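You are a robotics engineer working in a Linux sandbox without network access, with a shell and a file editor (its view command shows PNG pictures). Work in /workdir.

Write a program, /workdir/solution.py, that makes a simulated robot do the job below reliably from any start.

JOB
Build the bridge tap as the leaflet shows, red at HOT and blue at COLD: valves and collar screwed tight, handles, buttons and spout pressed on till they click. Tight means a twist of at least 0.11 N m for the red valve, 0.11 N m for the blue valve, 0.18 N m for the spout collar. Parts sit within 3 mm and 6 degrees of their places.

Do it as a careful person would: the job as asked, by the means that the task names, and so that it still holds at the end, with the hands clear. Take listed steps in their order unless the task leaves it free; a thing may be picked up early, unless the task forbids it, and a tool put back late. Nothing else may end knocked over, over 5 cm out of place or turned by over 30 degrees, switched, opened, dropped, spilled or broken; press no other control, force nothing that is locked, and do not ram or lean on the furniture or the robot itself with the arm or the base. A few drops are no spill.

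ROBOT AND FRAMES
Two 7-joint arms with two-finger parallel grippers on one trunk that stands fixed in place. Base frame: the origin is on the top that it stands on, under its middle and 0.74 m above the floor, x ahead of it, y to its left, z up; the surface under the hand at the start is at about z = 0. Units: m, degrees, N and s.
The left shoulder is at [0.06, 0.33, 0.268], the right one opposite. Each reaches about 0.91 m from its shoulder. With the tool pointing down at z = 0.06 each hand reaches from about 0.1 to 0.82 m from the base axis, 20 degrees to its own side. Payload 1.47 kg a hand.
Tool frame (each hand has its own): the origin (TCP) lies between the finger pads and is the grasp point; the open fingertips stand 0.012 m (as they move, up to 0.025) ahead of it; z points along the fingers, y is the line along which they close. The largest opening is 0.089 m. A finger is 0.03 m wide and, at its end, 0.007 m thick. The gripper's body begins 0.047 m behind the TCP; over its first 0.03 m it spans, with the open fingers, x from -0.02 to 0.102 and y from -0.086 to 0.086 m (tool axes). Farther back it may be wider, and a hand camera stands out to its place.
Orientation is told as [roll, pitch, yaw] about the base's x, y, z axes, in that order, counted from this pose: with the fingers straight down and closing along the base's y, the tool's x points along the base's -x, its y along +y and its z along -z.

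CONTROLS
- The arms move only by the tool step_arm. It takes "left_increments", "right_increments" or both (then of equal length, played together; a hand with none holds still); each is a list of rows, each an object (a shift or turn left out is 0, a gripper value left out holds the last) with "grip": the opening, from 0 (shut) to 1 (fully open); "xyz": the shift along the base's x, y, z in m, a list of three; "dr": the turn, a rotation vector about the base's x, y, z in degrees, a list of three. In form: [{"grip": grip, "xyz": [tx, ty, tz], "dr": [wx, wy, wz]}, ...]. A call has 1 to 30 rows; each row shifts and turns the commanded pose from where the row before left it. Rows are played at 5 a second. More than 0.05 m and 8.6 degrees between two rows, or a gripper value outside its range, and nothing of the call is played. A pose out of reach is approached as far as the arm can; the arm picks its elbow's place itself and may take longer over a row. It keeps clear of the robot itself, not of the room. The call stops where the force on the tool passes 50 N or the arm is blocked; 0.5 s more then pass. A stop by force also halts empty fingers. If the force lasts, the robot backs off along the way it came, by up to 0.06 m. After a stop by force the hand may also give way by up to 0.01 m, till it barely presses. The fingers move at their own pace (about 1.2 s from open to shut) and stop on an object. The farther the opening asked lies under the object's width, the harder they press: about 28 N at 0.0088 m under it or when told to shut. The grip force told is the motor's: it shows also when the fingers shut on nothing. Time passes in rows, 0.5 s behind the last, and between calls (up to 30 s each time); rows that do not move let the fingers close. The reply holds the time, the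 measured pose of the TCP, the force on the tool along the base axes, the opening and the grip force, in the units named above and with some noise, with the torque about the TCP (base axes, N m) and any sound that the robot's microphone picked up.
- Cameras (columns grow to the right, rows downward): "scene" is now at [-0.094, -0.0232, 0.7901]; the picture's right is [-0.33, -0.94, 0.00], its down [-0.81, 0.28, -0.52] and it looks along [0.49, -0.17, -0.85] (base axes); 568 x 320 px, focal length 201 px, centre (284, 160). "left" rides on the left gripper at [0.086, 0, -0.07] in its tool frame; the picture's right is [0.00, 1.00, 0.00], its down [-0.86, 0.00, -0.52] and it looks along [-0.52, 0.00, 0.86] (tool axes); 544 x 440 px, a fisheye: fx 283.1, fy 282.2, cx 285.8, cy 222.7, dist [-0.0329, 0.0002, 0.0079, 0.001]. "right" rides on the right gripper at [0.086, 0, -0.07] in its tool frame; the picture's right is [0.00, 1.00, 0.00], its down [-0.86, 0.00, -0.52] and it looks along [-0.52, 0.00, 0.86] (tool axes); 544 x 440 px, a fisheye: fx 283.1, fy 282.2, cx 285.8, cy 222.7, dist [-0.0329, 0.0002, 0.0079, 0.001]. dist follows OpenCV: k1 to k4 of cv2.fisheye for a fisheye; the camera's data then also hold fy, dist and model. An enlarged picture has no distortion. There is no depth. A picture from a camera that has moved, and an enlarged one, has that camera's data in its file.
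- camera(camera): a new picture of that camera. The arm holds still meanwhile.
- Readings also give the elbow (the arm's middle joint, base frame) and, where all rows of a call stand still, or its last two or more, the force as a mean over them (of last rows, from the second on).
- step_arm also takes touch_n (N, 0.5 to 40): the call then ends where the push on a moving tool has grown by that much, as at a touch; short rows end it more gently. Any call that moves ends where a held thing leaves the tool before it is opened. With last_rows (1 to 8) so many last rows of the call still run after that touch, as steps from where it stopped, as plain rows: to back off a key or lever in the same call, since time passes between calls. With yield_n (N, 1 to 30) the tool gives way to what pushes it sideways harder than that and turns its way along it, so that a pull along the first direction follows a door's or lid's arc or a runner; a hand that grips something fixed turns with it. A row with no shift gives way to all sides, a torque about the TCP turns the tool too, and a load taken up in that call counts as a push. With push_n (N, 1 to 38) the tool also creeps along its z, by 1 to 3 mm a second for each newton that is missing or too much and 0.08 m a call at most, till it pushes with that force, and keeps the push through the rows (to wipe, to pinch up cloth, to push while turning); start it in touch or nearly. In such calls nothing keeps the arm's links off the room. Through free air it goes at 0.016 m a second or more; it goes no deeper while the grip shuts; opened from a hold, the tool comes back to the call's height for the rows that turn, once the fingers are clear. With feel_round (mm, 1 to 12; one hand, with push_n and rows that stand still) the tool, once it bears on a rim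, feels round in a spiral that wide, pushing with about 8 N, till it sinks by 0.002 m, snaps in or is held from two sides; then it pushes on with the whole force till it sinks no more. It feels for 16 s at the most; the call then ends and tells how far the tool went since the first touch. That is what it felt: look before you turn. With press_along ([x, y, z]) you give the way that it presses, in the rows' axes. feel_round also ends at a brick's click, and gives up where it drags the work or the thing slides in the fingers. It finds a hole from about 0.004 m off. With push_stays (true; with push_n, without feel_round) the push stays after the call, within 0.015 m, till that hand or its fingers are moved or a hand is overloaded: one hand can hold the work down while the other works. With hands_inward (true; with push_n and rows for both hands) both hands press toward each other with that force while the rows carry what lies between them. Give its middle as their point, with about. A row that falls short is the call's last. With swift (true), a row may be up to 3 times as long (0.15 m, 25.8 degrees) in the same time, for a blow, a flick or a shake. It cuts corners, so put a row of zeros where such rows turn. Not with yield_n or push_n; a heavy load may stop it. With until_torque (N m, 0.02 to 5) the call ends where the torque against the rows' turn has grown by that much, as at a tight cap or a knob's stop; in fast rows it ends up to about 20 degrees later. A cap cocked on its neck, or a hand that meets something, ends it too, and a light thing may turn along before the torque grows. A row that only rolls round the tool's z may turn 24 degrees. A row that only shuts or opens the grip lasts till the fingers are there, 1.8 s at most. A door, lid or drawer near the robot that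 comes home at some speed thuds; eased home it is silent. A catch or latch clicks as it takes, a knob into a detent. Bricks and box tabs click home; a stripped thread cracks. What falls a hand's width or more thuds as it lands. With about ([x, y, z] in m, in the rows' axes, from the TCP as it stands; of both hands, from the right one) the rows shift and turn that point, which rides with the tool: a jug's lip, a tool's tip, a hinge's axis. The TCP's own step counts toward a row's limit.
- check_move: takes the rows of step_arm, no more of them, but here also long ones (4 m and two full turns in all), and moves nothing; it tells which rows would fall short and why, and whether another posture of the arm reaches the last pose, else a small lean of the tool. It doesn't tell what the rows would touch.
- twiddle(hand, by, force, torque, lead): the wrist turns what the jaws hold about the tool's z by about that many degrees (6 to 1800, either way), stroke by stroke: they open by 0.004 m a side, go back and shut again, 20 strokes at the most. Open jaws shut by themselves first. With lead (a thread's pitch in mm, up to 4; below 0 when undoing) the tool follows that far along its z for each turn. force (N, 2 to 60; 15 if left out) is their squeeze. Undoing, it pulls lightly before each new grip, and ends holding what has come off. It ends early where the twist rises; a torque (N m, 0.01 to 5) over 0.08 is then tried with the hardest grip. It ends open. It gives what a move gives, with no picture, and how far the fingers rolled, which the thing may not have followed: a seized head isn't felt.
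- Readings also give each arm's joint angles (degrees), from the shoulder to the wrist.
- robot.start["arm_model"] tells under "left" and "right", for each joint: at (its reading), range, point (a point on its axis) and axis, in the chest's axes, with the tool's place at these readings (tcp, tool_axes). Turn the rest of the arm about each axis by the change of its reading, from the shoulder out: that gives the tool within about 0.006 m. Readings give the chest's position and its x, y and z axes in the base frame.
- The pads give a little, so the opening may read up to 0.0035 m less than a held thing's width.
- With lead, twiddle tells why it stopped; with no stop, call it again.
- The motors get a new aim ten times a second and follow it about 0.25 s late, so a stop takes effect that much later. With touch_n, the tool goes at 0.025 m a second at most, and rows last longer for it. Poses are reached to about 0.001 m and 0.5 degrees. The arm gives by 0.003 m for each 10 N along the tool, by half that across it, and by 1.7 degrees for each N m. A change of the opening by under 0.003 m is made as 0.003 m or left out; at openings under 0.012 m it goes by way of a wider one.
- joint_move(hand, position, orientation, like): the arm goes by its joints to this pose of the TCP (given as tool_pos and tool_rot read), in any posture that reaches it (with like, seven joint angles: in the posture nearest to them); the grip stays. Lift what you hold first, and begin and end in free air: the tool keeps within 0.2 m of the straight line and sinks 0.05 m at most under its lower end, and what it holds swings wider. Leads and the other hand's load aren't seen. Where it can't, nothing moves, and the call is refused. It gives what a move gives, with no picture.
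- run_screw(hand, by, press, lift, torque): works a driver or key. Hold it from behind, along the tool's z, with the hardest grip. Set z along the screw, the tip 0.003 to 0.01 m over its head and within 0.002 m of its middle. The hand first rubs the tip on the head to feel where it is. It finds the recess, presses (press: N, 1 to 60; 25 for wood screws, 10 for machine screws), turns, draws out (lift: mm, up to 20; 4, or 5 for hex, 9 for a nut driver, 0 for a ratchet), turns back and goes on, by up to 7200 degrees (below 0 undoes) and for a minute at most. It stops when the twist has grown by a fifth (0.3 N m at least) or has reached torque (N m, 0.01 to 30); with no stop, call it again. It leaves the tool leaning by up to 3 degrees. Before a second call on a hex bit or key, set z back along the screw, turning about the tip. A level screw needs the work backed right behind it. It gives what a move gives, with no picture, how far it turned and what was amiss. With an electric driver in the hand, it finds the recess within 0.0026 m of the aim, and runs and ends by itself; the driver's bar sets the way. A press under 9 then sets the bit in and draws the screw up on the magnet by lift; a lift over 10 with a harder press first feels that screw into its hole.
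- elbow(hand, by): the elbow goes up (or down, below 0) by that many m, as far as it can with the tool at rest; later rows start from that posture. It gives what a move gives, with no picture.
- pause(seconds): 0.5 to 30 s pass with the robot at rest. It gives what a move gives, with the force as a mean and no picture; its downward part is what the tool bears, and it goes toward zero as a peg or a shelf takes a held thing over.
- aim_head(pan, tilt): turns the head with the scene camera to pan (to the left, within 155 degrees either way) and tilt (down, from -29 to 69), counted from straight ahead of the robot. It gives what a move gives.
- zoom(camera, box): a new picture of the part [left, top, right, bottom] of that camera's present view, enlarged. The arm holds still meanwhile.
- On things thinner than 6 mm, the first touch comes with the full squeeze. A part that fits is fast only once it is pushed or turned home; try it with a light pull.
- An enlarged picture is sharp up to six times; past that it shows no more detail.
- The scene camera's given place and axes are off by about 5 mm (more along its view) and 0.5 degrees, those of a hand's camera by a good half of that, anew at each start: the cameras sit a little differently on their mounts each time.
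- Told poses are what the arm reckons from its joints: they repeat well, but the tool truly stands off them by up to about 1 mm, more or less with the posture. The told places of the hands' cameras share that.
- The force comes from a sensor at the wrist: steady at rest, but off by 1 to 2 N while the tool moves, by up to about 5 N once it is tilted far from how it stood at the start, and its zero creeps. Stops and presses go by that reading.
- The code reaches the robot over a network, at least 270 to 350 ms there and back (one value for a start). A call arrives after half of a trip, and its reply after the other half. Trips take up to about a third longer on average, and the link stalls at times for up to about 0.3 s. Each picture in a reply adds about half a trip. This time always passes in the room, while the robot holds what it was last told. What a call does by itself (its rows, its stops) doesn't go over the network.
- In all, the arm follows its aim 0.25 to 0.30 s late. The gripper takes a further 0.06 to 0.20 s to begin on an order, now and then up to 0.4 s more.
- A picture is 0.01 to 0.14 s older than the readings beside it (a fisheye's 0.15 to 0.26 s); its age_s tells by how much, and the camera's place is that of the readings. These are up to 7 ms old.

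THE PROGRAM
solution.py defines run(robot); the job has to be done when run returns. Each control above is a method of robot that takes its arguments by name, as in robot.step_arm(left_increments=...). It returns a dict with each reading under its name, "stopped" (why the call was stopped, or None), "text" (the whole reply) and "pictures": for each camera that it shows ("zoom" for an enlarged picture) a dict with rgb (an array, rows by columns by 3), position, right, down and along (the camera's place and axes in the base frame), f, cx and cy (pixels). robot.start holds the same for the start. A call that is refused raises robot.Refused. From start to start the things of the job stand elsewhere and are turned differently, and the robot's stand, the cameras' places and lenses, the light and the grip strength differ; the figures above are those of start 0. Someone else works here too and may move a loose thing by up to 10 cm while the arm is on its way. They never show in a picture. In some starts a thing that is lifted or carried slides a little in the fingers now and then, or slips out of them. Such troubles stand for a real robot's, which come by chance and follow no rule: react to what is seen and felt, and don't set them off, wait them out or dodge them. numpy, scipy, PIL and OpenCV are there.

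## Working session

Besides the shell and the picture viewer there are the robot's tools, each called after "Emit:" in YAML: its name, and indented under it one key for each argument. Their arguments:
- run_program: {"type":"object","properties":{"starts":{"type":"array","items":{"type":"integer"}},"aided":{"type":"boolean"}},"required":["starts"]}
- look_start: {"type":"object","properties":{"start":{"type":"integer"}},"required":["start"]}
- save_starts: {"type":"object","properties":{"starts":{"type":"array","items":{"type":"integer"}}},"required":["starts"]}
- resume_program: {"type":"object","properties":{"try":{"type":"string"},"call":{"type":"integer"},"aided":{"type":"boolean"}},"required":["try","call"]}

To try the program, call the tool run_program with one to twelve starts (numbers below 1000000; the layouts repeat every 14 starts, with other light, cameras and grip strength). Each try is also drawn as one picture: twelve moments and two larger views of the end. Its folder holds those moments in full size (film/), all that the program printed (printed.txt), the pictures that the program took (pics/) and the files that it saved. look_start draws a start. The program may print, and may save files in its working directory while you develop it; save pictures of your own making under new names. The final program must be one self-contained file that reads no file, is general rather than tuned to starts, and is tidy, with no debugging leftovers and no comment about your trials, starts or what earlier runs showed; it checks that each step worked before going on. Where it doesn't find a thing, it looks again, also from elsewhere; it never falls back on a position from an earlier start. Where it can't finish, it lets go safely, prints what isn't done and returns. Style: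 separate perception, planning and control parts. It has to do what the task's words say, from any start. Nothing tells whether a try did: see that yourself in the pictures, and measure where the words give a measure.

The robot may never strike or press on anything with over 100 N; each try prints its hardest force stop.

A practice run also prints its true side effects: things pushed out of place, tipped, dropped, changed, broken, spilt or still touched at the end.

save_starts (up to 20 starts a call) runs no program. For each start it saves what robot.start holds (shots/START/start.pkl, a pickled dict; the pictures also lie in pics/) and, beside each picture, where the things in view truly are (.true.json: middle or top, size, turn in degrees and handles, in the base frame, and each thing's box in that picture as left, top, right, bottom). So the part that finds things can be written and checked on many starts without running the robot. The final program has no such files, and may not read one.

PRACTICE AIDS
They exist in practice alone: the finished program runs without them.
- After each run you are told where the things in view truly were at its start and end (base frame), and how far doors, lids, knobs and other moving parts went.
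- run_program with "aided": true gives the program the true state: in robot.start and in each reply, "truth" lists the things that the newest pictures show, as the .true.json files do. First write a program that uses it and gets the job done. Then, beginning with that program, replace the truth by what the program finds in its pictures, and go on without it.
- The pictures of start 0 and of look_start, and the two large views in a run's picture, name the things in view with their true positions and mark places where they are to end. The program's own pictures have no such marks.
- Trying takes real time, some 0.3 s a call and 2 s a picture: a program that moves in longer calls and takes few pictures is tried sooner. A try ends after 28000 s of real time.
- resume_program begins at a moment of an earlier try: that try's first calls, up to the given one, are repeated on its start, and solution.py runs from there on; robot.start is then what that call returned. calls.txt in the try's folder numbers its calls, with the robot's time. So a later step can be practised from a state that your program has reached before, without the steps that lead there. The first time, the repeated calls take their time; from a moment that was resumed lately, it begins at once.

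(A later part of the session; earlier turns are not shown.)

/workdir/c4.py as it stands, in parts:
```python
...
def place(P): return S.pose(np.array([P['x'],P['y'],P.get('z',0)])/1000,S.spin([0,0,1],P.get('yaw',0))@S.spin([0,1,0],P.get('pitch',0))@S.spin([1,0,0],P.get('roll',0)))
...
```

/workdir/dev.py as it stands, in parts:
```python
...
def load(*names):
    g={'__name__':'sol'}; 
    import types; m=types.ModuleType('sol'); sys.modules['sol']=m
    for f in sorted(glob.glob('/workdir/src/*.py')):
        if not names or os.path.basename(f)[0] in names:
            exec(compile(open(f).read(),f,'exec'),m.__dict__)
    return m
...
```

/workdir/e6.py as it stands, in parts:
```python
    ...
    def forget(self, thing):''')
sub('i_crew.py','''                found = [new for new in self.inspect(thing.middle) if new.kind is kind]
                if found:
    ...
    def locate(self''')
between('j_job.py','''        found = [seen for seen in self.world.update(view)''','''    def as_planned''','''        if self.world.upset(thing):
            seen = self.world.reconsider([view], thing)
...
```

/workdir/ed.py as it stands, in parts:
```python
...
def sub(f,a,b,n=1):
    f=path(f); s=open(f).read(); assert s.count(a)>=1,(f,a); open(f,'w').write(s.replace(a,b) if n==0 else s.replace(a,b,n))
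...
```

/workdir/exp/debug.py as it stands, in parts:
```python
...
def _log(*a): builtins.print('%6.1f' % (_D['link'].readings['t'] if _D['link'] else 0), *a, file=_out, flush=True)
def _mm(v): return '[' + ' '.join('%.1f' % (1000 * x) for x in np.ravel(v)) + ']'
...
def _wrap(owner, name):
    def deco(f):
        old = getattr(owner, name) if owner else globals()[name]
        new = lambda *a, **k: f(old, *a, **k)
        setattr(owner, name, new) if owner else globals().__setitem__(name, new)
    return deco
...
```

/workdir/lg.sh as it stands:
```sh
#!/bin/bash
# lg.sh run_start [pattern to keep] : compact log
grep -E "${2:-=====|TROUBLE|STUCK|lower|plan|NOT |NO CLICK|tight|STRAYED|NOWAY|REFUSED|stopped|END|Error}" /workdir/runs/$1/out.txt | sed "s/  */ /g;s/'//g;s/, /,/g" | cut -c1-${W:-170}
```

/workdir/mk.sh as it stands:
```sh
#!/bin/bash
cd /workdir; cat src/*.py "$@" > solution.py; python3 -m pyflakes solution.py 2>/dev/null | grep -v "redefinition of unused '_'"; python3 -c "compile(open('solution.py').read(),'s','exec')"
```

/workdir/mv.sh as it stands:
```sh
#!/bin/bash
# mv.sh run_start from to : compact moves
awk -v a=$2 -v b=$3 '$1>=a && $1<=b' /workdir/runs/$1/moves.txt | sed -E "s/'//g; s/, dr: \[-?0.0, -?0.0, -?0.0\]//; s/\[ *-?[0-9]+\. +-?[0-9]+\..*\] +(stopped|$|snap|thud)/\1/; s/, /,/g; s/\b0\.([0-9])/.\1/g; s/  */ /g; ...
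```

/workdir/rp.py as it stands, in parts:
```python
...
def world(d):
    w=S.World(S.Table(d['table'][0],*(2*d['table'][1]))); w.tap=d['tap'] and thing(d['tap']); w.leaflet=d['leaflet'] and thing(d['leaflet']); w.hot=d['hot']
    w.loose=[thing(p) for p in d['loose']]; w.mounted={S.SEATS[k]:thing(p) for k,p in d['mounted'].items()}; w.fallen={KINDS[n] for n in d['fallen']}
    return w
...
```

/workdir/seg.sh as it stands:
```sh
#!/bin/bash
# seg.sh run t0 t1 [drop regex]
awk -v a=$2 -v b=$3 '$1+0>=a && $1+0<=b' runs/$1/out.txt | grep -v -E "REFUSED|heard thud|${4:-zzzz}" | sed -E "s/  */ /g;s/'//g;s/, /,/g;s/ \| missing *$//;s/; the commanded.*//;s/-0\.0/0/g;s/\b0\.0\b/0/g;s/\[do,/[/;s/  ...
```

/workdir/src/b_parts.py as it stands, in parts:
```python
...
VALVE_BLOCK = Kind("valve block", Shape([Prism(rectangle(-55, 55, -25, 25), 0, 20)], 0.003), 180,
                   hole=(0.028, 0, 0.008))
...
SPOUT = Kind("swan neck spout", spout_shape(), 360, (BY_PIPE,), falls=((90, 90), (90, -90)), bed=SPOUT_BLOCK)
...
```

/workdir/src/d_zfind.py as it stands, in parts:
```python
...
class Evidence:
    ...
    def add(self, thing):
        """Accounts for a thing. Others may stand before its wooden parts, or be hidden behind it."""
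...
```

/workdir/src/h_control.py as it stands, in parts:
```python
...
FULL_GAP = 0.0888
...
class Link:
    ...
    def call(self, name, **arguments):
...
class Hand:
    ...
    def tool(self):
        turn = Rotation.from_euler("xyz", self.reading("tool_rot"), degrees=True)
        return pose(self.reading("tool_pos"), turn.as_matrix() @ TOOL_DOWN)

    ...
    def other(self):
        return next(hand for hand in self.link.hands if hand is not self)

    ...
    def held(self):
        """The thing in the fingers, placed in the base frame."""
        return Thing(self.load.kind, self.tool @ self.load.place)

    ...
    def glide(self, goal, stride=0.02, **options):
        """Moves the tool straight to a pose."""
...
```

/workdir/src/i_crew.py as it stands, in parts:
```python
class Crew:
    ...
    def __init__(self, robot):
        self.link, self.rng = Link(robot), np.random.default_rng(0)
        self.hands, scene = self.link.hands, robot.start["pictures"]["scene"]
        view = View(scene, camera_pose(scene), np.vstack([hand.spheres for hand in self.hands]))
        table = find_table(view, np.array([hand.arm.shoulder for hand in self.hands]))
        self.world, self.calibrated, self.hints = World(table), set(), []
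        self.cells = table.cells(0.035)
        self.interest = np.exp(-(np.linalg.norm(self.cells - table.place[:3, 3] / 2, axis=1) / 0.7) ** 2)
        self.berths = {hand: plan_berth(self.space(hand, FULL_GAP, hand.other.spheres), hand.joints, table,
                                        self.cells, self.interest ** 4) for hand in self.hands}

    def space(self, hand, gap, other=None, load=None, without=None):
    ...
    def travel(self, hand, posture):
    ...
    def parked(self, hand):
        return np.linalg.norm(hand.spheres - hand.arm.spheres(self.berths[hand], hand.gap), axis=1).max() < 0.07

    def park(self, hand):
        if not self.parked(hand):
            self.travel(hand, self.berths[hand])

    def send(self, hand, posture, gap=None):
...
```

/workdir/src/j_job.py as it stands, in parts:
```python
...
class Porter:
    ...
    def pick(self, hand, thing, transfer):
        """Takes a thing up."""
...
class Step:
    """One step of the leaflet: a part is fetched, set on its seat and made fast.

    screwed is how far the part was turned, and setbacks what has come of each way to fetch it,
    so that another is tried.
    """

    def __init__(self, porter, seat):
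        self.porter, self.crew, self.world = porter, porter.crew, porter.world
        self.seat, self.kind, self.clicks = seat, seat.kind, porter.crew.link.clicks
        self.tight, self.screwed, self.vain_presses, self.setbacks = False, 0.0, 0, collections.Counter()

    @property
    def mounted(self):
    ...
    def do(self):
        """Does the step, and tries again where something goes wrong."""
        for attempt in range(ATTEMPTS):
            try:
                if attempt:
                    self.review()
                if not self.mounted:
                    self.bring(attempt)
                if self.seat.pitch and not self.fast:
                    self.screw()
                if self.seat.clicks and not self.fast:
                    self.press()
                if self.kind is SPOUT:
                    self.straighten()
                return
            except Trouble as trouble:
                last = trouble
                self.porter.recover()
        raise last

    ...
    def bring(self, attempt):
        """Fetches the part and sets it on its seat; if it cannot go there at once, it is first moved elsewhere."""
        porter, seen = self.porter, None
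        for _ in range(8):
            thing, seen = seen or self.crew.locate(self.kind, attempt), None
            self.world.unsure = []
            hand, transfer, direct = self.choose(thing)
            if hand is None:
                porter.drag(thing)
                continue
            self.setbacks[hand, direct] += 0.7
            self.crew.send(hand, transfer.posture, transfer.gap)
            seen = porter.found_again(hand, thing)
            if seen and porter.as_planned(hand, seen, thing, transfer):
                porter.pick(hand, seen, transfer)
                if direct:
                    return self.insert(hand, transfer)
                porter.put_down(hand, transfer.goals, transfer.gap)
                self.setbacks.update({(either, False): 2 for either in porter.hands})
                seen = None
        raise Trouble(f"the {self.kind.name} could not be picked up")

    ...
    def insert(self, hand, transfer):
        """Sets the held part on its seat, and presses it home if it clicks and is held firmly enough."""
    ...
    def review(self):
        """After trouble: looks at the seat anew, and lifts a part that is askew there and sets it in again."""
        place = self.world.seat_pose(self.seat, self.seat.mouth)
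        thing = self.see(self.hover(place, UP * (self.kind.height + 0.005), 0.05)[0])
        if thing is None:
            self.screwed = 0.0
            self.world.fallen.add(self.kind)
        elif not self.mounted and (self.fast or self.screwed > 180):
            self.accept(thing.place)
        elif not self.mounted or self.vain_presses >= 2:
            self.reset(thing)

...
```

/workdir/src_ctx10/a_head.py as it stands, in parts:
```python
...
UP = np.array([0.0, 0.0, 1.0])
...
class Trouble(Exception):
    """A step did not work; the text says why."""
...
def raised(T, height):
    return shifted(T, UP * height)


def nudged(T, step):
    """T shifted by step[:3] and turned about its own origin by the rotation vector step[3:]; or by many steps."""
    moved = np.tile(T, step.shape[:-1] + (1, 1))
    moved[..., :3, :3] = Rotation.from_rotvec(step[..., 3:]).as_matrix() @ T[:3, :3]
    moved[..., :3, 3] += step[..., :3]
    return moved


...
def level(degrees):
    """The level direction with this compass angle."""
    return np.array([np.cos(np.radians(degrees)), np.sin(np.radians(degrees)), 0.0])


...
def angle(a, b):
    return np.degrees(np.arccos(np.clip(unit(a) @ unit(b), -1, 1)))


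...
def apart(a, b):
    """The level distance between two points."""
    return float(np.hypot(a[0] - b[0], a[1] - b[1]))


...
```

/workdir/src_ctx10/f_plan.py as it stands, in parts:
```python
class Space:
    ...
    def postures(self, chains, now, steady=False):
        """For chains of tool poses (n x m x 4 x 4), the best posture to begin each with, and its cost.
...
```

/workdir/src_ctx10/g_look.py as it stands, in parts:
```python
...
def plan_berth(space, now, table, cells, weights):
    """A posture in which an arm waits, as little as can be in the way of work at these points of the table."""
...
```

```bash
cd /workdir && W=150 ./seg.sh 031_start30 1455 1520; echo; W=150 ./seg.sh 031_start37 950 1000; echo; W=150 ./seg.sh 031_start40 335 440; echo;  W=150 ./seg.sh 031_start40 1135 1215; echo; W=150 ./seg.sh 031_start48 275 330; ./mv.sh 031_start48 166 172
```

```text
1467.5 NO CLICK from z [232.0] by [0.5 0.4 -7.7]
1476.0 align 108 [-0.2 0.1] -> [230.2 -250.4] yaw 0.07 rise -0.1 share 0.70
1476.0 on_seat 108 [-0.1 0 1.3][0 -1.0 -2.0] 0.73 0.13
1483.1 align 109 [0.6 0] -> [230.7 -250.4] yaw 0.12 rise -0.2 share 0.66
1483.1 on_seat 109 [0 0 3.3][-0.6 -0.7 -2.1] 0.47 0.07 0.29
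1513.4 heard snap F [-6.3,-0.6,28.8]
1514.9 pressed from z [304.7] by [0.9 -0.4 -0.3]
1516.3 align 110 [-0.2 0.1] -> [230.5 -250.3] yaw 0.17 rise -0.4 share 0.68
1516.3 on_seat 110 [0.1 0 0.2][-0.2 0.1 -1.9] 0.57 0.07
1516.3 swivel 1.9 -> 1.9
1516.3 NOWAY [ 16. -44. 1. 131. 9. 116. -69.] [-85. -15. 0. 105. 0. 88. 0.] [0.0228 0.0064]
1516.3 END troubles 2 MB [622,310] cpu 225

 960.9 NO CLICK from z [177.6] by [-0.2 -0.3 -7.9]
 968.9 align 76 [0.1 -0.4] -> [231.1 -340.4] yaw 00 rise -0.4 share 0.64
 968.9 on_seat 76 [0.1 -0.1 1.2][0.3 0.1 0] 0.57 0.16
 974.4 align 77 [0.3 0.3] -> [231.4 -340.1] yaw 00 rise -0.9 share 0.67
 974.4 on_seat 77 [0.2 -0.1 1.5][0.3 0.1 0] 0.52 0.19
 987.8 heard snap F [-2.2,-1.7,30.3]
 989.3 pressed from z [197.1] by [-0.3 0.1 -1.5]
 990.8 align 78 [-0.3 -0.3] -> [231.1 -340.3] yaw 00 rise -0.5 share 0.67
 990.8 on_seat 78 [0 0 0.1][0.1 -0.2 -0.3] 0.52 0.17
 990.8 ===== red index button at HOT call 567 [622,189]
 997.8 view 79 red button 1.91
 997.8 plan [321.9 -150.1 7.8] tilt 0 left direct cost 0.8 gap 31.0 lean 0/0 

 339.8 view 36 valve block 1.76,blue valve 1.70
 339.8 again [0.2 0.7 -0.4][0.7 -0.2 -0.9]
 350.4 held 37 [-2.6 0.2 2.8][0.8 1.9 -0.3] 0.47
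 350.4 picked gap 0.0644 26.7
 355.1 held 38 [-1.0 0.3 1.6][-0.6 1.4 -0.7] 0.57
 361.1 let go [383.7 -148.5 10.6] tilt 90 lowest -1.5
 376.0 view 39 blue valve 1.66,blue button 1.77,red button 0.44
 376.0 plan [384.9 -146.3 12.1] tilt 90 right direct cost 2.1 gap 39.8 lean 15/75 
 390.0 view 40 blue valve 1.67
 390.0 again [-1.5 -2.5 0.3][-0.7 0 -0.1]
 399.4 TROUBLE the blue valve did not come between the fingers as it should [bring,pick] call 219
 417.7 align 41 [1.1 0.5] -> [231.7 -340.0] yaw -0.19 rise -1.0 share 0.68
 417.7 on_seat 41 None 0.13 0.76
 428.9 view 42 blue valve 1.66,red button 1.73
 428.9 plan [386.3 -216.6 12.0] tilt 90 left direct cost 2.4 gap 39.8 lean 0/90 

1145.3 lower l steps 8 foot [230.3 -338.9 169.7] off [1.0 0.3 1.2] F [ 0.2 -0.1 7.6]
1155.0 align 89 [-0.5 -0.3] -> [230.3 -338.3] yaw -0.16 rise -1.3 share 0.75
1155.0 on_seat 89 [-0.7 0.1 2.6][-9.9 15.5 -0.1] 0.48 0.22 0.61
1155.0 TROUBLE the blue index button at COLD does not sit right [bring,insert,check] call 643
1185.5 align 90 [0 -2.5] -> [230.4 -340.8] yaw -0.11 rise -0.4 share 0.72
1185.5 on_seat 90 [0 0 1.2][0 0 0] 0.73 0.41
1190.9 align 91 [0.2 -0.2] -> [230.6 -341.0] yaw -0.10 rise -0.6 share 0.72
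1190.9 on_seat 91 [0 0 1.3][0.1 0.1 0] 0.74 0.39
1205.6 heard snap F [-0.7,-1.5,25.7]
1207.1 pressed from z [211.6] by [0.4 -0.2 -4.7]
1208.6 align 92 [0.2 -0.1] -> [230.8 -341.0] yaw 09 rise -0.7 share 0.73
1208.6 on_seat 92 [0.1 0 -0.4][0.3 0.2 0] 0.85 0.15
1208.6 ===== nylon bush call 675 [622,327]

 276.4 view 27 valve block 1.68,blue valve 1.62
 276.4 plan [52.7 220.8 12.9] tilt 86 right direct cost 3.5 gap 34.8 lean 26/60 
 291.8 view 28 blue valve 1.73,red button 1.60
 291.8 again [0 0.6 1.0][1.1 -2.7 -0.2]
 297.3 TROUBLE the right hand fell short [bring,pick,creep] call 170
 304.3 slow route [ 79. 24. 25. 114. -53. 51. -63.] [-60. -15. 0. 105. 0. 88. 0.] [0.0031 0.03 ]
 327.8 align 29 [1.0 0.8] -> [231.1 -140.5] yaw 01 rise -0.6 share 0.76
 327.8 on_seat 29 None 0.16 0.81
166 290.3 step r (1,{}) | [.0347,.2126,.0954] [.8,-26.4,21.8] lag [-.2 -.2 .3][-.0 -.0 -.0] F [.2,.1,.0] M [-.02,.03,.0] .0159 .1 
167 291.8 step r (1,{grip: .3919}) | [.0347,.2126,.0954] [.8,-26.4,21.8] lag [-.2 -.2 .3][-.0 -.0 -.0] F [.2,.2,-.1] M [-.03,.01,-.01] .0352 .1 
169 294.5 step r (1,{xyz: [-.0025,-.0002,-.0014],dr: [1.0739,-2.7485,-.1679]}) | [.033,.2121,.0943] [.8,-29.0,21.8] lag [.6 -.5 .6][-.2 .3 .2] F [.2,-.1,-.3] M [.01,.0,.01] .0352 .1 
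170 297.3 step r (14,{xyz: [.0011,.0005,-.0046]}) {touch_n: 7} | [.042,.2164,.0552] [.8,-29.0,21.8] lag [-5.7 -2.8 25.3][-.2 .3 .2] F [.3,-.3,-.2] M [.03,.02,.02] .0352 .2 
171 300.0 step l (5,{}) | [.2897,.6588,.3984] [-.1,2.1,-125.2] lag [-.7 -.4 .3][.1 .0 -.2] F [.0,-.8,-1.0] M [.12,-.03,.01] .0159 .1 
172 301.8 step r (5,{}) | [.0419,.2165,.0554] [.8,-29.0,21.8] lag [-5.8 -2.7 25.5][-.2 .3 .2] F [.4,-.2,-.3] M [.03,.02,.02] .0352 .1 
```

```bash
cd /workdir && python3 - <<'E'
from ed import *
sub('i_crew.py','''        self.berths = {hand: plan_berth(self.space(hand, FULL_GAP, hand.other.spheres), hand.joints, table,
                                        self.cells, self.interest ** 4) for hand in self.hands}
''','''        self.busy = self.interest ** 4
        self.berths = {hand: self.berth_for(hand) for hand in self.hands}

    def berth_for(self, hand):
        space = self.space(hand, FULL_GAP, hand.other.spheres)
        return plan_berth(space, hand.joints, self.world.table, self.cells, self.busy)
''')
sub('i_crew.py','''        if not self.parked(hand):
            self.travel(hand, self.berths[hand])
''','''        """Takes an arm to its berth, or to a new one if the way there is barred by now."""
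        if not self.parked(hand):
            try:
                self.travel(hand, self.berths[hand])
            except NoWay:
                self.berths[hand] = self.berth_for(hand)
                self.travel(hand, self.berths[hand])
''')
sub('j_job.py','''    screwed is how far the part was turned, and setbacks what has come of each way to fetch it,
    so that another is tried.
''','''    handled tells whether the part has been in a hand, screwed how far it was turned, and setbacks
    what has come of each way to fetch it, so that another is tried.
''')
sub('j_job.py','''        self.tight, self.screwed, self.vain_presses, self.setbacks = False, 0.0, 0, collections.Counter()
''','''        self.handled, self.tight, self.screwed, self.vain_presses = False, False, 0.0, 0
        self.setbacks = collections.Counter()
''')
sub('j_job.py','''                if attempt:
                    self.review()''','''                if self.handled:
                    self.review()''')
sub('j_job.py','''                porter.pick(hand, seen, transfer)
                if direct:
                    return self.insert(hand, transfer)''','''                porter.pick(hand, seen, transfer)
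                self.handled = True
                if direct:
                    return self.insert(hand, transfer)''')
sub('j_job.py','''            self.screwed = 0.0
            self.world.fallen.add(self.kind)
        elif''','''            self.handled, self.screwed = False, 0.0
            self.world.fallen.add(self.kind)
            if self.kind is SPOUT:
                self.world.unsure = []
        elif''')
E
cat exp/drops.py; ls exp; sed -n 200,241p src/b_parts.py
```

```text
def _run(robot):
    crew = Crew(robot); crew.survey(); porter = Porter(crew); w = crew.world; _D['world'] = w
    rng = np.random.default_rng(int(abs(crew.hands[0].tool[0, 3]) * 1e4)); done = []
    def truth(kind, near):
        for cam in ('scene', 'left', 'right'):
            for t in crew.link.call('camera', camera=cam)['truth']:
                c = np.array(t['centre'])
                if t['name'] == kind.name and all(apart(c, o.middle) > 0.012 for o in w.known(kind)): return t
    for k in list(rng.permutation(10)) + [10]:
        seat = SEATS[k]; kind = seat.kind; _D['seat'] = seat; st = Step(porter, seat); _log('=====', seat.name); _D['troubles'] = 0
        try:
            thing = next((t for t in w.known(kind) if all(apart(t.middle, p) > 0.02 for p in done)), None)
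            if thing is None: continue
            hand, tr, direct = st.choose(thing)
            if hand is None: porter.drag(thing); thing = crew.locate(kind); hand, tr, direct = st.choose(thing)
            crew.send(hand, tr.posture, tr.gap); seen = porter.found_again(hand, thing)
            if not (seen and porter.as_planned(hand, seen, thing, tr)): continue
            porter.pick(hand, seen, tr); mode = rng.choice(['low', 'low', 'high'])
            if mode == 'high':
                goal = pose(hand.tool[:3, 3] * (1, 1, 0) + UP * rng.uniform(0.2, 0.3) + (kind is SPOUT) * UP * 0.08, hand.tool[:3, :3]); hand.glide(goal)
                u = rng.uniform(0.2, 1); goal = shifted(goal, (w.seat_pose(seat, 0)[:3, 3] - goal[:3, 3]) * (1, 1, 0) * u)
                if kind is not SPOUT and crew.space(hand, hand.gap).hand_clearance(nudged(hand.tool, np.outer(np.linspace(0, 1, 9), difference(goal, hand.tool)))).min() > 0.02 and apart(goal[:3, 3], hand.tool[:3, 3]) < 0.3: hand.glide(goal)
            for _ in range(10):
                goal = nudged(hand.tool, np.r_[0, 0, 0, np.radians(rng.uniform(10, 40)) * level(rng.uniform(0, 360))])
                if crew.space(hand, hand.gap + 0.01).postures([[hand.tool, goal]], hand.joints)[1][0] < 9: hand.glide(goal); break
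            at = hand.held.middle; hand.load = None; hand.grip(hand.gap + 0.012, rest=10); crew.park(hand)
            t = truth(kind, at); _log('DROPPED', mode, _mm(at), t and (_mm(t['centre']), t.get('tilt'), t.get('yaw'), t.get('foot_top_z')))
            if t is None or t['centre'][2] < -0.05: continue
            c = np.array(t['centre']); done.append(c); w.fallen.add(kind); before = _state(w)
            if kind.count == 1:
                crew.wonder_about(at)
                try: got = crew.locate(kind, looks=7); _log('LOCATED', _mm(got.middle - c), 'tilt %.0f trust %.2f' % (angle(got.place[:3, 2], UP), got.trust))
                except Trouble as e: _log('NOT LOCATED')
            w.loose = [o for o in w.loose if apart(o.middle, c) > 0.015 or o.kind in BLOCKS]; before = _state(w)
            views = crew.look_round(c + rng.normal(0, 0.004, 3), kind.shape.radius + 0.035)
            t = next((x for x in crew.link.readings['truth'] if x['name'] == kind.name and apart(x['centre'], c) < 0.03), t)
            _event('fallen', view=tuple(v.id for v in views), world=before, name=kind.name, truth=t)
            w.loose.append(Thing(kind, pose(c - kind.shape.middle), 1.2))
        except Trouble as e:
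            porter.recover()
base.py
debug.py
drops.py
e1.py
e10.py
e11.py
e12.py
e13.py
e14.py
e15.py
e2.py
e3.py
e4.py
e5.py
e6.py
e7.py
e8.py
e9.py
lab.py
margin.py
rel.py
s1.py
BY_THREAD = Hold(0.0178, 0.0178, stretch((0, 2), (0, 19)), 6)
BY_ENDS = Hold(0.064, 0.067, np.outer((0, 0.066), UP), 2,
               tuple(spin(UP, 30 + turn) @ spin((1, 0, 0), 90 + skew + flip)
                     for turn in (0, 60, 120) for skew in (0, -7, 7, -14, 14, -21, 21) for flip in (0, 180)))
BY_HEAD = Hold(0.019, 0.019, stretch((0, 8), (0, 14)), 4, firm=False)
BY_FLANGE = Hold(0.03, 0.03, stretch((0, 16), (0, 25)), 6)
BY_SLEEVE = Hold(0.0252, 0.03, stretch((0, 1), (0, 15)), 9)
BY_BALLS = Hold(0.044, 0.0455, stretch((0, 11), (0, 13)), 3, about_axis(45, 135, 225, 315))
BY_TIPS = Hold(0.0597, 0.0597, stretch((0, 11), (0, 13)), 3, about_axis(0, 90, 180, 270))
BY_PIPE = Hold(0.022, 0.022, stretch((0, 45), (0, 110), (3.8, 129), (14.6, 145.4), (31, 156)), 20,
               about_axis(0, 90, 180, 270))
RED_VALVE, BLUE_VALVE = (Kind(f"{colour} valve", valve_shape(colour), 60, (BY_HEXAGON, BY_ENDS, BY_THREAD),
                              rests=((0, 0), (90, 30)), bed=VALVE_BLOCK) for colour in ("red", "blue"))
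RED_BUTTON, BLUE_BUTTON = (Kind(f"{colour} index button", button_shape(colour), 0, (BY_HEAD,),
                                falls=((48, 0), (90, 0), (180, 0))) for colour in ("red", "blue"))
SHROUD = Kind("valve shroud", shroud_shape(), 0, (Hold(0.037, 0.0375, stretch((0, 7), (0, 21)), 9),),
              falls=((93, 0), (180, 0)), count=2)
HANDLE = Kind("cross handle", handle_shape(), 90, (BY_BALLS, BY_TIPS), falls=((180, 0),), count=2)
BUSH = Kind("nylon bush", bush_shape(), 0, (BY_FLANGE, BY_SLEEVE), falls=((81, 0), (180, 0)))
COLLAR = Kind("spout collar", collar_shape(), 0, (Hold(0.0412, 0.0418, stretch((0, 1), (0, 25)), 12),),
              falls=((90, 0), (180, 0)))
SPOUT = Kind("swan neck spout", spout_shape(), 360, (BY_PIPE,), falls=((90, 90), (90, -90)), bed=SPOUT_BLOCK)
BLOCKS = (SPOUT_BLOCK, VALVE_BLOCK)
PARTS = (SPOUT, RED_VALVE, BLUE_VALVE, HANDLE, COLLAR, SHROUD, BUSH, RED_BUTTON, BLUE_BUTTON)
PILLAR_SPACING = 0.09
SUMMIT = np.array([0.05, 0, 0.1555])
LABEL = np.array([-0.039, PILLAR_SPACING, 0.03])

# The steps of the leaflet, in its order.
SEATS = (Seat(RED_VALVE, 1, 0.115, 0.108, 0.101, 0.095, pitch=0.002, tight=0.11),
         Seat(BLUE_VALVE, -1, 0.115, 0.108, 0.101, 0.095, pitch=0.002, tight=0.11),
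         Seat(SHROUD, 1, 0.161, 0.116, 0.115, 0.115),
         Seat(SHROUD, -1, 0.161, 0.116, 0.115, 0.115),
         Seat(HANDLE, 1, 0.161, 0.151, 0.151, 0.1498, clicks=True),
         Seat(HANDLE, -1, 0.161, 0.151, 0.151, 0.1498, clicks=True),
         Seat(RED_BUTTON, 1, 0.172, 0.1685, 0.1682, 0.167, clicks=True),
         Seat(BLUE_BUTTON, -1, 0.172, 0.1685, 0.1682, 0.167, clicks=True),
         Seat(BUSH, 0, 0.1296, 0.119, 0.114, 0.114),
         Seat(COLLAR, 0, 0.139, 0.1245, 0.1245, 0.12, pitch=0.0015, tight=0.18),
         Seat(SPOUT, 0, 0.1453, 0.1165, 0.1165, 0.1155, clicks=True))
```

```bash
cd /workdir && cat > exp/inject.py <<'E'


# ---- practice harness: lets each part go once, to exercise the recovery ----
_I = dict(mode=None, rng=None, lost=None)
def _drop(h, where):
    _I['mode'] = None; _I['lost'] = h.load.kind; _log('INJECT', where, h.load.kind.name, _mm(h.held.middle))
    h.link.call('step_arm', **{h.side + '_increments': [{'grip': min(1, (h.gap + 0.02) / FULL_GAP)}] + [{}] * 8})
    raise Trouble('injected')
@_wrap(Step, 'do')
def _(old, f):
    _I['rng'] = _I['rng'] or np.random.default_rng(int(abs(f.crew.hands[0].tool[0, 3]) * 1e6))
    _I['mode'] = _I['rng'].choice(['no', 'low', 'carry'], p=(1, 0, 0) if f.kind.bed is VALVE_BLOCK else (0.0, 0.5, 0.5) if f.kind is SPOUT else (0.15, 0.35, 0.5)); _D['troubles'] = 0
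    return old(f)
@_wrap(Hand, 'swing')
def _(old, h, q):
    ok = old(h, q)
    if h.load and _I['mode'] == 'carry' and _I['rng'].random() < 0.6: _drop(h, 'carry')
    return ok
@_wrap(Porter, 'pick')
def _(old, f, h, thing, tr):
    old(f, h, thing, tr)
    if _I['mode'] == 'low':
        for _ in range(10):
            goal = nudged(raised(h.tool, 0.03), np.r_[0, 0, 0, np.radians(_I['rng'].uniform(10, 40)) * level(_I['rng'].uniform(0, 360))])
            if f.crew.space(h, h.gap + 0.02).postures([[h.tool, goal]], h.joints)[1][0] < 9: h.glide(goal); break
        _drop(h, 'low')
@_wrap(Porter, 'free')
def _(old, f, h):
    if h.load and _I['lost']:
        h.link.call('step_arm', **{h.side + '_increments': [{'grip': 0.0}]}); _I['lost'] = None
    return old(f, h)
@_wrap(Crew, 'locate')
def _(old, c, kind, *a, **k):
    got = old(c, kind, *a, **k)
    if kind in c.world.fallen:
        ts = [t for t in c.link.readings.get('truth', []) if t['name'] == kind.name]
        t = min(ts, key=lambda t: apart(t['centre'], got.middle), default=None)
        _log(' LOCATED', kind.name, _mm(got.middle), 'tilt %.0f' % angle(got.place[:3, 2], UP), 'truth', t and (_mm(np.array(t['centre']) - got.middle), t.get('tilt')))
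    return got
E
./mk.sh exp/debug.py exp/inject.py
```

```text
(no output)
```

Emit:
run_program:
  starts: [1,2,3,5]
  aided: true

```text
start 1: the program ran to its end; ended at 3830 s after 2026 calls; force stops 0; side effects: bt handle1 was dropped, not set down; bt spout was dropped, not set down; bt shroud1 was dropped, not set down; picture: runs/032_start1/film.png
truly, at the start (base frame, m): valve shroud middle [0.108, -0.185, 0.016], turned 39.0 degrees; valve shroud middle [0.371, -0.097, 0.016], turned 42.0 degrees; nylon bush middle [0.535, -0.325, 0.013], turned 41.0 degrees; red valve middle [0.113, 0.092, 0.012], turned -107.0 degrees; cross handle middle [0.226, 0.371, 0.011], turned -83.0 degrees; red index button middle [0.299, 0.042, 0.008], turned -1.0 degrees; blue valve middle [0.115, 0.192, 0.012], turned -179.0 degrees; cross handle middle [0.379, 0.111, 0.011], turned 74.0 degrees; blue index button middle [0.291, 0.095, 0.008], turned -177.0 degrees; spout collar middle [0.305, -0.199, 0.013], turned 147.0 degrees; swan neck spout middle [0.219, -0.471, 0.092], turned -35.0 degrees; leaflet middle [0.573, 0.011, 0.133], turned -81.0 degrees; spout block middle [0.231, -0.453, 0.02], turned -35.0 degrees; valve block middle [0.2, 0.2, 0.01], turned -90.0 degrees
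truly, at the end (base frame, m): valve shroud middle [0.23, 0.04, 0.131], turned 16.0 degrees; valve shroud middle [0.23, -0.141, 0.131], turned -74.0 degrees; nylon bush middle [0.23, -0.05, 0.127], turned 75.0 degrees; red valve middle [0.23, 0.04, 0.128], turned -118.0 degrees; cross handle middle [0.23, 0.04, 0.161], turned -90.0 degrees; red index button middle [0.23, 0.04, 0.175], turned -25.0 degrees; blue valve middle [0.23, -0.14, 0.128], turned -60.0 degrees; cross handle middle [0.23, -0.14, 0.161], turned 90.0 degrees; blue index button middle [0.23, -0.14, 0.175], turned 37.0 degrees; spout collar middle [0.23, -0.05, 0.133], turned 170.0 degrees; swan neck spout middle [0.181, -0.051, 0.199], turned -89.0 degrees; spout block middle [0.231, -0.453, 0.02], turned -35.0 degrees
The tap is built.

start 2: the program ran to its end; ended at 2096 s after 1213 calls; force stops 1, the hardest at 50 N; side effects: none; picture: runs/032_start2/film.png
truly, at the start (base frame, m): valve shroud middle [0.189, -0.573, 0.016], turned 59.0 degrees; valve shroud middle [0.388, -0.447, 0.016], turned 158.0 degrees; nylon bush middle [0.188, -0.452, 0.013], turned 63.0 degrees; red valve middle [0.12, 0.01, 0.012], turned -49.0 degrees; cross handle middle [0.203, 0.194, 0.011], turned 30.0 degrees; red index button middle [0.396, -0.056, 0.008], turned 78.0 degrees; blue valve middle [0.18, 0.077, 0.012], turned 78.0 degrees; cross handle middle [0.382, 0.031, 0.011], turned 180.0 degrees; blue index button middle [0.28, -0.018, 0.008], turned -91.0 degrees; spout collar middle [0.307, -0.355, 0.013], turned -40.0 degrees; swan neck spout middle [0.32, -0.667, 0.092], turned 29.0 degrees; spout block middle [0.309, -0.648, 0.02], turned 29.0 degrees; valve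 block middle [0.202, 0.005, 0.01], turned -100.0 degrees; leaflet middle [0.57, -0.151, 0.133], turned -92.0 degrees
truly, at the end (base frame, m): valve shroud middle [0.23, -0.16, 0.131], turned -161.0 degrees; valve shroud middle [0.229, -0.34, 0.131], turned -35.0 degrees; nylon bush middle [0.188, -0.452, 0.013], turned 63.0 degrees; red valve middle [0.23, -0.16, 0.128], turned -59.0 degrees; cross handle middle [0.23, -0.16, 0.161], turned 0.0 degrees; red index button middle [0.231, -0.16, 0.178], turned -15.0 degrees; blue valve middle [0.23, -0.34, 0.128], turned -60.0 degrees; cross handle middle [0.23, -0.34, 0.161], turned -90.0 degrees; blue index button middle [0.28, -0.018, 0.008], turned -91.0 degrees; spout collar middle [0.307, -0.355, 0.013], turned -40.0 degrees; swan neck spout middle [0.32, -0.667, 0.092], turned 29.0 degrees
Stopped because the red index button at HOT does not sit right. Not done: red index button at HOT, blue index button at COLD, nylon bush, spout collar, swan neck spout.

start 3: the program ran to its end; ended at 3127 s after 1650 calls; force stops 1, the hardest at 50 N; side effects: none; picture: runs/032_start3/film.png
truly, at the start (base frame, m): valve shroud middle [0.39, -0.142, 0.016], turned -138.0 degrees; valve shroud middle [0.599, -0.341, 0.016], turned 57.0 degrees; nylon bush middle [0.421, -0.445, 0.013], turned -55.0 degrees; red valve middle [0.223, -0.179, 0.012], turned 111.0 degrees; cross handle middle [0.028, -0.208, 0.011], turned 84.0 degrees; red index button middle [0.314, -0.072, 0.008], turned -61.0 degrees; blue valve middle [0.141, -0.056, 0.012], turned 37.0 degrees; cross handle middle [0.171, 0.032, 0.011], turned 55.0 degrees; blue index button middle [0.213, -0.066, 0.008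], turned 149.0 degrees; spout collar middle [0.52, -0.412, 0.013], turned -120.0 degrees; swan neck spout middle [0.618, -0.562, 0.092], turned 23.0 degrees; leaflet middle [0.575, -0.031, 0.133], turned -28.0 degrees; valve block middle [0.133, -0.108, 0.01], turned -32.0 degrees
truly, at the end (base frame, m): valve shroud middle [0.276, -0.233, 0.131], turned -113.0 degrees; valve shroud middle [0.402, -0.36, 0.131], turned 29.0 degrees; nylon bush middle [0.34, -0.297, 0.127], turned 120.0 degrees; red valve middle [0.276, -0.233, 0.128], turned 4.0 degrees; cross handle middle [0.403, -0.361, 0.161], turned 135.0 degrees; red index button middle [0.276, -0.233, 0.175], turned -56.0 degrees; blue valve middle [0.403, -0.361, 0.128], turned -35.0 degrees; cross handle middle [0.276, -0.233, 0.161], turned 46.0 degrees; blue index button middle [0.403, -0.361, 0.175], turned 94.0 degrees; spout collar middle [0.339, -0.297, 0.133], turned -57.0 degrees; swan neck spout middle [0.304, -0.331, 0.199], turned -47.0 degrees
The tap is built.

start 5: the program ran to its end; ended at 2477 s after 1407 calls; force stops 0; side effects: bt shroud0 on the floor; picture: runs/032_start5/film.png
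truly, at the start (base frame, m): valve shroud middle [0.006, -0.539, 0.016], turned -163.0 degrees; valve shroud middle [0.056, -0.176, 0.016], turned 7.0 degrees; nylon bush middle [0.389, -0.366, 0.013], turned 46.0 degrees; red valve middle [0.212, 0.037, 0.041], turned -95.0 degrees; cross handle middle [0.095, 0.207, 0.011], turned 19.0 degrees; red index button middle [0.28, 0.078, 0.008], turned -87.0 degrees; blue valve middle [0.127, 0.092, 0.012], turned 116.0 degrees; cross handle middle [0.457, 0.145, 0.011], turned 69.0 degrees; blue index button middle [0.406, 0.072, 0.008], turned -68.0 degrees; spout collar middle [0.292, -0.344, 0.013], turned -136.0 degrees; swan neck spout middle [0.262, -0.579, 0.092], turned -21.0 degrees; spout block middle [0.27, -0.558, 0.02], turned -21.0 degrees; leaflet middle [0.548, -0.243, 0.133], turned -93.0 degrees; valve block middle [0.214, 0.065, 0.01], turned -95.0 degrees
truly, at the end (base frame, m): valve shroud middle [0.23, -0.06, 0.131], turned 25.0 degrees; nylon bush middle [0.389, -0.366, 0.013], turned 46.0 degrees; red valve middle [0.23, -0.06, 0.128], turned -101.0 degrees; cross handle middle [0.095, 0.207, 0.011], turned 19.0 degrees; red index button middle [0.28, 0.078, 0.008], turned -87.0 degrees; blue valve middle [0.23, -0.24, 0.128], turned -40.0 degrees; cross handle middle [0.457, 0.145, 0.011], turned 69.0 degrees; blue index button middle [0.406, 0.072, 0.008], turned -68.0 degrees; spout collar middle [0.292, -0.344, 0.013], turned -136.0 degrees; swan neck spout middle [0.262, -0.579, 0.092], turned -21.0 degrees; spout block middle [0.27, -0.558, 0.02], turned -21.0 degrees
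Stopped because the valve shroud was not found. Not done: valve shroud at COLD, cross handle at HOT, cross handle at COLD, red index button at HOT, blue index button at COLD, nylon bush, spout collar, swan neck spout.
```

```bash
cd /workdir && for s in 1 3; do echo "== $s"; W=175 ./lg.sh 032_start$s "INJECT|LOCATED|TROUBLE [^i]|STUCK|NO PLAN|DRAG|NOT |STRAYED|NOWAY|END|Error|swivel|let go|RELAY"; done
```

```text
== 1
 241.2 plan [114.8 192.2 12.2] tilt 89 right RELAY>90 cost 1.2 gap 79.0 lean 15/95 4.0s
 286.0 let go [315.5 214.9 11.9] tilt 90 lowest -0.1
 303.0 LOCATED blue valve [314.9 211.9 12.0] tilt 90 truth ([2.1 0.1 -0.0],90)
 493.0 INJECT carry valve shroud [302.0 -38.5 161.2]
 536.5 LOCATED valve shroud [108.1 -185.0 15.5] tilt 0 truth ([-0.1 0.0 0.5],0)
 617.2 LOCATED valve shroud [386.8 -23.2 15.5] tilt 180 truth ([2.2 -0.8 0.5],180)
 617.2 plan [386.8 -23.2 15.5] tilt 180 right RELAY>90 cost 2.2 gap 49.5 lean 30/150 18.7s
 657.1 INJECT carry valve shroud [389.5 -23.3 134.4]
 713.7 LOCATED valve shroud [366.3 -49.0 18.9] tilt 93 truth ([-0.3 0.0 0.1],90)
 796.2 INJECT low cross handle [380.5 113.7 92.0]
 830.8 LOCATED cross handle [225.5 371.2 11.0] tilt 0 truth None
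 870.1 TROUBLE the cross handle slipped out of the fingers [do,bring,insert,carry,send,travel,follow,<genexpr>,swing,checked] call 473
 928.7 LOCATED cross handle [372.6 389.4 11.0] tilt 180 truth None
 928.7 plan [372.6 389.4 11.0] tilt 180 left RELAY>75 cost 3.7 gap 66.7 lean 60/120 8.5s
 969.1 TROUBLE the cross handle slipped out of the fingers [do,bring,put_down,carry,send,travel,follow,<genexpr>,swing,checked] call 522
1011.1 LOCATED cross handle [236.3 440.4 11.0] tilt 180 truth None
1011.1 plan [236.3 440.4 11.0] tilt 180 right RELAY>75 cost 4.1 gap 66.7 lean 60/120 9.2s
1059.9 TROUBLE the cross handle slipped out of the fingers [do,bring,put_down,carry,send,travel,follow,<genexpr>,swing,checked] call 567
1125.6 LOCATED cross handle [210.3 448.8 11.0] tilt 180 truth None
1125.6 plan [210.3 448.8 11.0] tilt 180 right RELAY>75 cost 4.1 gap 66.7 lean 60/120 7.0s
1189.8 let go [415.2 -245.4 28.9] tilt 75 lowest 0.1
1236.4 LOCATED cross handle [451.3 -243.8 11.0] tilt 0 truth None
1374.6 LOCATED cross handle [379.7 166.2 11.0] tilt 180 truth None
1374.6 plan [379.7 166.2 11.0] tilt 180 right RELAY>75 cost 3.4 gap 66.7 lean 60/120 11.5s
1411.1 INJECT carry cross handle [379.9 165.1 134.5]
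1469.2 LOCATED cross handle [281.8 221.6 11.0] tilt 180 truth ([0.2 0.4 0.0],180)
1469.2 plan [281.8 221.6 11.0] tilt 180 left RELAY>75 cost 4.1 gap 66.7 lean 60/120 12.9s
1507.2 TROUBLE the cross handle slipped out of the fingers [do,bring,pick,glide,move,play,checked] call 802
1545.4 LOCATED cross handle [282.2 221.4 11.0] tilt 180 truth None
1545.4 plan [282.2 221.4 11.0] tilt 180 right RELAY>75 cost 3.8 gap 66.7 lean 60/120 14.5s
1616.7 let go [374.8 -44.9 28.8] tilt 75 lowest 0.0
1651.2 LOCATED cross handle [373.9 -6.9 11.0] tilt 0 truth ([1.1 -1.1 -0.0],0)
1841.6 INJECT carry blue index button [282.9 -24.4 176.6]
1944.0 LOCATED blue index button [600.7 -681.4 9.2] tilt 90 truth ([0.3 -1.6 0.8],90)
2067.1 INJECT low nylon bush [532.3 -332.8 93.3]
2109.2 LOCATED nylon bush [570.8 -306.6 12.5] tilt 180 truth ([1.2 -1.4 0.5],180)
2109.2 plan [570.8 -306.6 12.5] tilt 180 right RELAY>90 cost 2.3 gap 42.0 lean 30/150 13.6s
2160.1 let go [395.0 -145.1 12.8] tilt 90 lowest -1.8
2190.2 LOCATED nylon bush [395.2 -146.7 14.4] tilt 81 truth ([1.8 -0.3 -0.4],81)
2431.8 INJECT carry swan neck spout [180.1 -49.7 262.0]
2506.1 LOCATED swan neck spout [-21.3 -185.3 13.4] tilt 90 truth ([2.3 0.3 -1.4],90)
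2506.1 plan [-21.3 -185.3 13.4] tilt 90 left RELAY>90 cost 1.3 gap 34.0 lean 0/90 11.5s
2581.8 let go [375.5 -45.2 14.0] tilt 90 lowest 0.5
2612.4 LOCATED swan neck spout [374.6 -45.1 13.4] tilt 90 truth ([-0.6 0.1 -1.4],91)
2612.4 plan [374.6 -45.1 13.4] tilt 90 right RELAY>90 cost 0.7 gap 34.0 lean 0/90 10.8s
2665.2 let go [375.3 -205.1 16.0] tilt 90 lowest 2.4
2697.6 LOCATED swan neck spout [376.4 -206.0 13.4] tilt 90 truth ([-0.4 0.0 -1.4],91)
2722.4 NOT THERE
2752.6 LOCATED swan neck spout [377.7 -204.3 13.4] tilt 90 truth ([-1.7 -1.7 -1.4],91)
2772.9 NOT THERE
2804.5 LOCATED swan neck spout [376.6 -204.2 13.4] tilt 90 truth ([-0.6 -1.8 -1.4],91)
2804.5 plan [376.6 -204.2 13.4] tilt 90 right RELAY>90 cost 0.5 gap 34.0 lean 0/90 7.8s
2848.2 let go [434.6 -125.3 14.9] tilt 90 lowest 1.5
2879.2 LOCATED swan neck spout [434.9 -124.5 13.4] tilt 90 truth ([0.1 -0.5 -1.4],91)
2937.1 TROUBLE the swan neck spout was not made out in the fingers [do,bring,insert,aim] call 1556
2958.2 let go [376.5 -44.9 25.3] tilt 90 lowest 11.9
3002.8 LOCATED swan neck spout [377.0 -50.1 13.4] tilt 90 truth ([1.0 2.1 -1.4],91)
3048.7 TROUBLE the swan neck spout was not made out in the fingers [do,bring,insert,aim] call 1617
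3069.3 let go [376.2 -44.3 26.1] tilt 90 lowest 12.6
3111.9 LOCATED swan neck spout [377.0 -46.6 13.4] tilt 90 truth ([1.0 0.6 -1.4],91)
3157.4 TROUBLE the swan neck spout was not made out in the fingers [do,bring,insert,aim] call 1675
3177.9 let go [375.9 -44.8 31.6] tilt 90 lowest 18.1
3225.2 LOCATED swan neck spout [377.2 -49.9 13.4] tilt 90 truth ([0.8 0.9 -1.4],91)
3272.2 TROUBLE the swan neck spout was not made out in the fingers [do,bring,insert,aim] call 1731
3293.0 let go [375.5 -44.9 26.5] tilt 90 lowest 13.2
3338.6 LOCATED swan neck spout [376.7 -50.3 13.4] tilt 90 truth ([1.3 2.3 -1.4],91)
3393.8 TROUBLE the swan neck spout was not made out in the fingers [do,bring,insert,aim] call 1795
3416.9 let go [374.5 -44.5 13.3] tilt 90 lowest 0.2
3475.5 LOCATED swan neck spout [381.0 -52.3 13.4] tilt 90 truth ([2.0 1.3 -1.4],91)
3525.9 TROUBLE the swan neck spout was not made out in the fingers [do,bring,insert,aim] call 1863
3548.2 let go [374.9 -45.1 20.2] tilt 90 lowest 7.1
3607.1 LOCATED swan neck spout [382.6 -52.6 13.4] tilt 90 truth ([2.4 0.6 -1.4],91)
3648.3 TROUBLE the swan neck spout was not made out in the fingers [do,bring,insert,aim] call 1927
3670.8 let go [375.2 55.0 17.2] tilt 90 lowest 3.7
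3712.7 LOCATED swan neck spout [384.2 55.0 13.4] tilt 90 truth ([1.8 1.0 -1.4],91)
3778.1 STUCK l steps 8 foot [231.1 -51.1 148.3] off [0.4 0.3 31.8] F [-1.2 -1.1 8.9]
3820.1 swivel -1.4 -> -1.4
3829.8 END troubles 8 MB [619,312] cpu 557
== 3
 82.3 plan [223.1 -179.7 12.1] tilt 90 left RELAY>90 cost 2.4 gap 29.8 lean 10/90 1.5s
 130.7 let go [480.3 -220.6 11.0] tilt 90 lowest -1.0
 145.4 LOCATED red valve [478.6 -220.7 12.1] tilt 91 truth ([0.4 0.7 -0.1],90)
 328.7 plan [141.0 -56.3 12.0] tilt 91 right RELAY>90 cost 1.3 gap 79.0 lean 14/95 4.1s
 372.1 let go [466.1 -234.6 12.1] tilt 90 lowest 0.0
 389.5 LOCATED blue valve [466.0 -230.5 12.2] tilt 89 truth ([1.0 -0.5 -0.2],90)
 403.5 NOT THERE
 411.4 LOCATED blue valve [522.3 -217.1 12.0] tilt 91 truth ([0.7 1.1 -0.0],90)
 590.8 INJECT carry valve shroud [598.9 -340.5 136.7]
 647.5 LOCATED valve shroud [390.0 -143.2 15.5] tilt 0 truth ([0.0 1.2 0.5],0)
 737.5 LOCATED valve shroud [594.9 -260.4 15.5] tilt 180 truth ([0.1 1.4 0.5],180)
 737.5 plan [594.9 -260.4 15.5] tilt 180 right RELAY>90 cost 2.2 gap 49.5 lean 30/150 11.2s
 769.8 INJECT low valve shroud [590.5 -256.1 100.5]
 804.3 LOCATED valve shroud [591.1 -176.9 15.5] tilt 0 truth ([0.9 -0.1 0.5],0)
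 900.8 INJECT low cross handle [23.9 -209.1 91.6]
 934.2 LOCATED cross handle [170.8 33.0 11.0] tilt 0 truth ([0.2 -1.0 -0.0],0)
1084.5 LOCATED cross handle [79.7 -148.9 11.0] tilt 180 truth ([0.3 -0.1 0.0],180)
1084.5 plan [79.7 -148.9 11.0] tilt 180 left RELAY>180 cost 0.9 gap 71.7 lean 0/180 6.1s
1134.4 INJECT carry cross handle [80.5 -147.8 136.4]
1205.0 LOCATED cross handle [88.3 -159.1 11.0] tilt 180 truth ([0.7 0.1 -0.0],180)
1205.0 plan [88.3 -159.1 11.0] tilt 180 left RELAY>180 cost 0.9 gap 71.7 lean 0/180 7.1s
1260.7 let go [367.0 -135.0 11.3] tilt 180 lowest 0.2
1297.8 LOCATED cross handle [366.3 -135.1 11.0] tilt 180 truth None
1297.8 plan [366.3 -135.1 11.0] tilt 180 right RELAY>75 cost 3.8 gap 66.7 lean 60/120 7.5s
1357.5 let go [380.7 -544.3 29.3] tilt 75 lowest 0.5
1400.9 LOCATED cross handle [405.8 -570.2 11.0] tilt 0 truth ([1.2 0.2 -0.0],0)
1632.8 INJECT carry blue index button [404.4 -361.9 215.4]
1707.2 INJECT carry nylon bush [418.6 -441.3 223.8]
1757.8 LOCATED nylon bush [529.8 -346.4 12.5] tilt 180 truth None
1757.8 plan [529.8 -346.4 12.5] tilt 180 right RELAY>90 cost 2.5 gap 42.0 lean 30/150 12.6s
1789.8 TROUBLE the right arm was stopped: stopped in row 1 (right hand): the force on the tool passed its limit at 50 N (the readings are from after the stop); the commanded p
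1823.6 LOCATED nylon bush [529.7 -346.5 12.5] tilt 180 truth None
1823.6 plan [529.7 -346.5 12.5] tilt 180 right RELAY>90 cost 2.2 gap 42.0 lean 30/150 58.7s
1889.6 let go [451.6 -192.2 14.1] tilt 90 lowest -0.6
1927.9 LOCATED nylon bush [451.6 -192.6 14.4] tilt 81 truth ([0.4 0.6 -0.4],81)
2030.6 INJECT carry spout collar [519.5 -411.4 130.6]
2082.5 LOCATED spout collar [499.1 -400.4 20.9] tilt 90 truth ([0.9 0.4 0.1],90)
2082.5 plan [499.1 -400.4 20.9] tilt 90 right RELAY>90 cost 0.6 gap 53.8 lean 15/105 3.7s
2117.4 let go [522.6 -262.1 21.7] tilt 90 lowest 0.7
2159.1 LOCATED spout collar [521.8 -265.9 20.9] tilt 90 truth ([0.2 0.9 -0.9],90)
2350.6 INJECT low swan neck spout [619.4 -560.5 176.5]
2393.0 LOCATED swan neck spout [537.9 -862.4 13.4] tilt 90 truth ([2.1 -0.6 -1.4],90)
2393.0 plan [537.9 -862.4 13.4] tilt 90 right RELAY>90 cost 5.5 gap 34.0 lean 45/135 4.3s
2422.5 TROUBLE the right hand fell short [do,bring,pick,creep] call 1295
2448.8 LOCATED swan neck spout [537.9 -862.4 13.4] tilt 90 truth ([2.1 -0.6 -1.4],90)
2448.8 plan [537.9 -862.4 13.4] tilt 90 right RELAY>90 cost 5.8 gap 34.0 lean 45/135 3.9s
2491.9 let go [522.9 -261.9 13.7] tilt 90 lowest 0.6
2528.4 LOCATED swan neck spout [523.4 -262.7 13.4] tilt 90 truth ([-1.4 1.7 -1.4],91)
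2574.7 TROUBLE the swan neck spout was not made out in the fingers [do,bring,insert,aim] call 1375
2634.8 LOCATED swan neck spout [569.7 -386.9 13.4] tilt 90 truth ([1.3 -1.1 -1.4],91)
2671.4 TROUBLE the swan neck spout was not made out in the fingers [do,bring,insert,aim] call 1425
2694.5 let go [522.5 -262.0 22.6] tilt 90 lowest 9.2
2741.1 LOCATED swan neck spout [526.1 -260.6 13.4] tilt 90 truth ([1.9 -0.4 -1.4],91)
2783.0 TROUBLE the swan neck spout was not made out in the fingers [do,bring,insert,aim] call 1482
2806.6 let go [522.3 -262.3 13.7] tilt 90 lowest 0.3
2849.1 LOCATED swan neck spout [530.7 -263.0 13.4] tilt 90 truth ([2.3 0.0 -1.4],91)
2849.1 plan [530.7 -263.0 13.4] tilt 90 left RELAY>90 cost 1.4 gap 34.0 lean 15/105 6.2s
2906.4 let go [381.1 -149.2 13.8] tilt 90 lowest 0.4
2943.1 LOCATED swan neck spout [381.8 -149.7 13.4] tilt 90 truth ([-0.8 -0.3 -1.4],91)
3118.1 swivel 1.6 -> 1.6
3126.4 END troubles 5 MB [622,292] cpu 421
```

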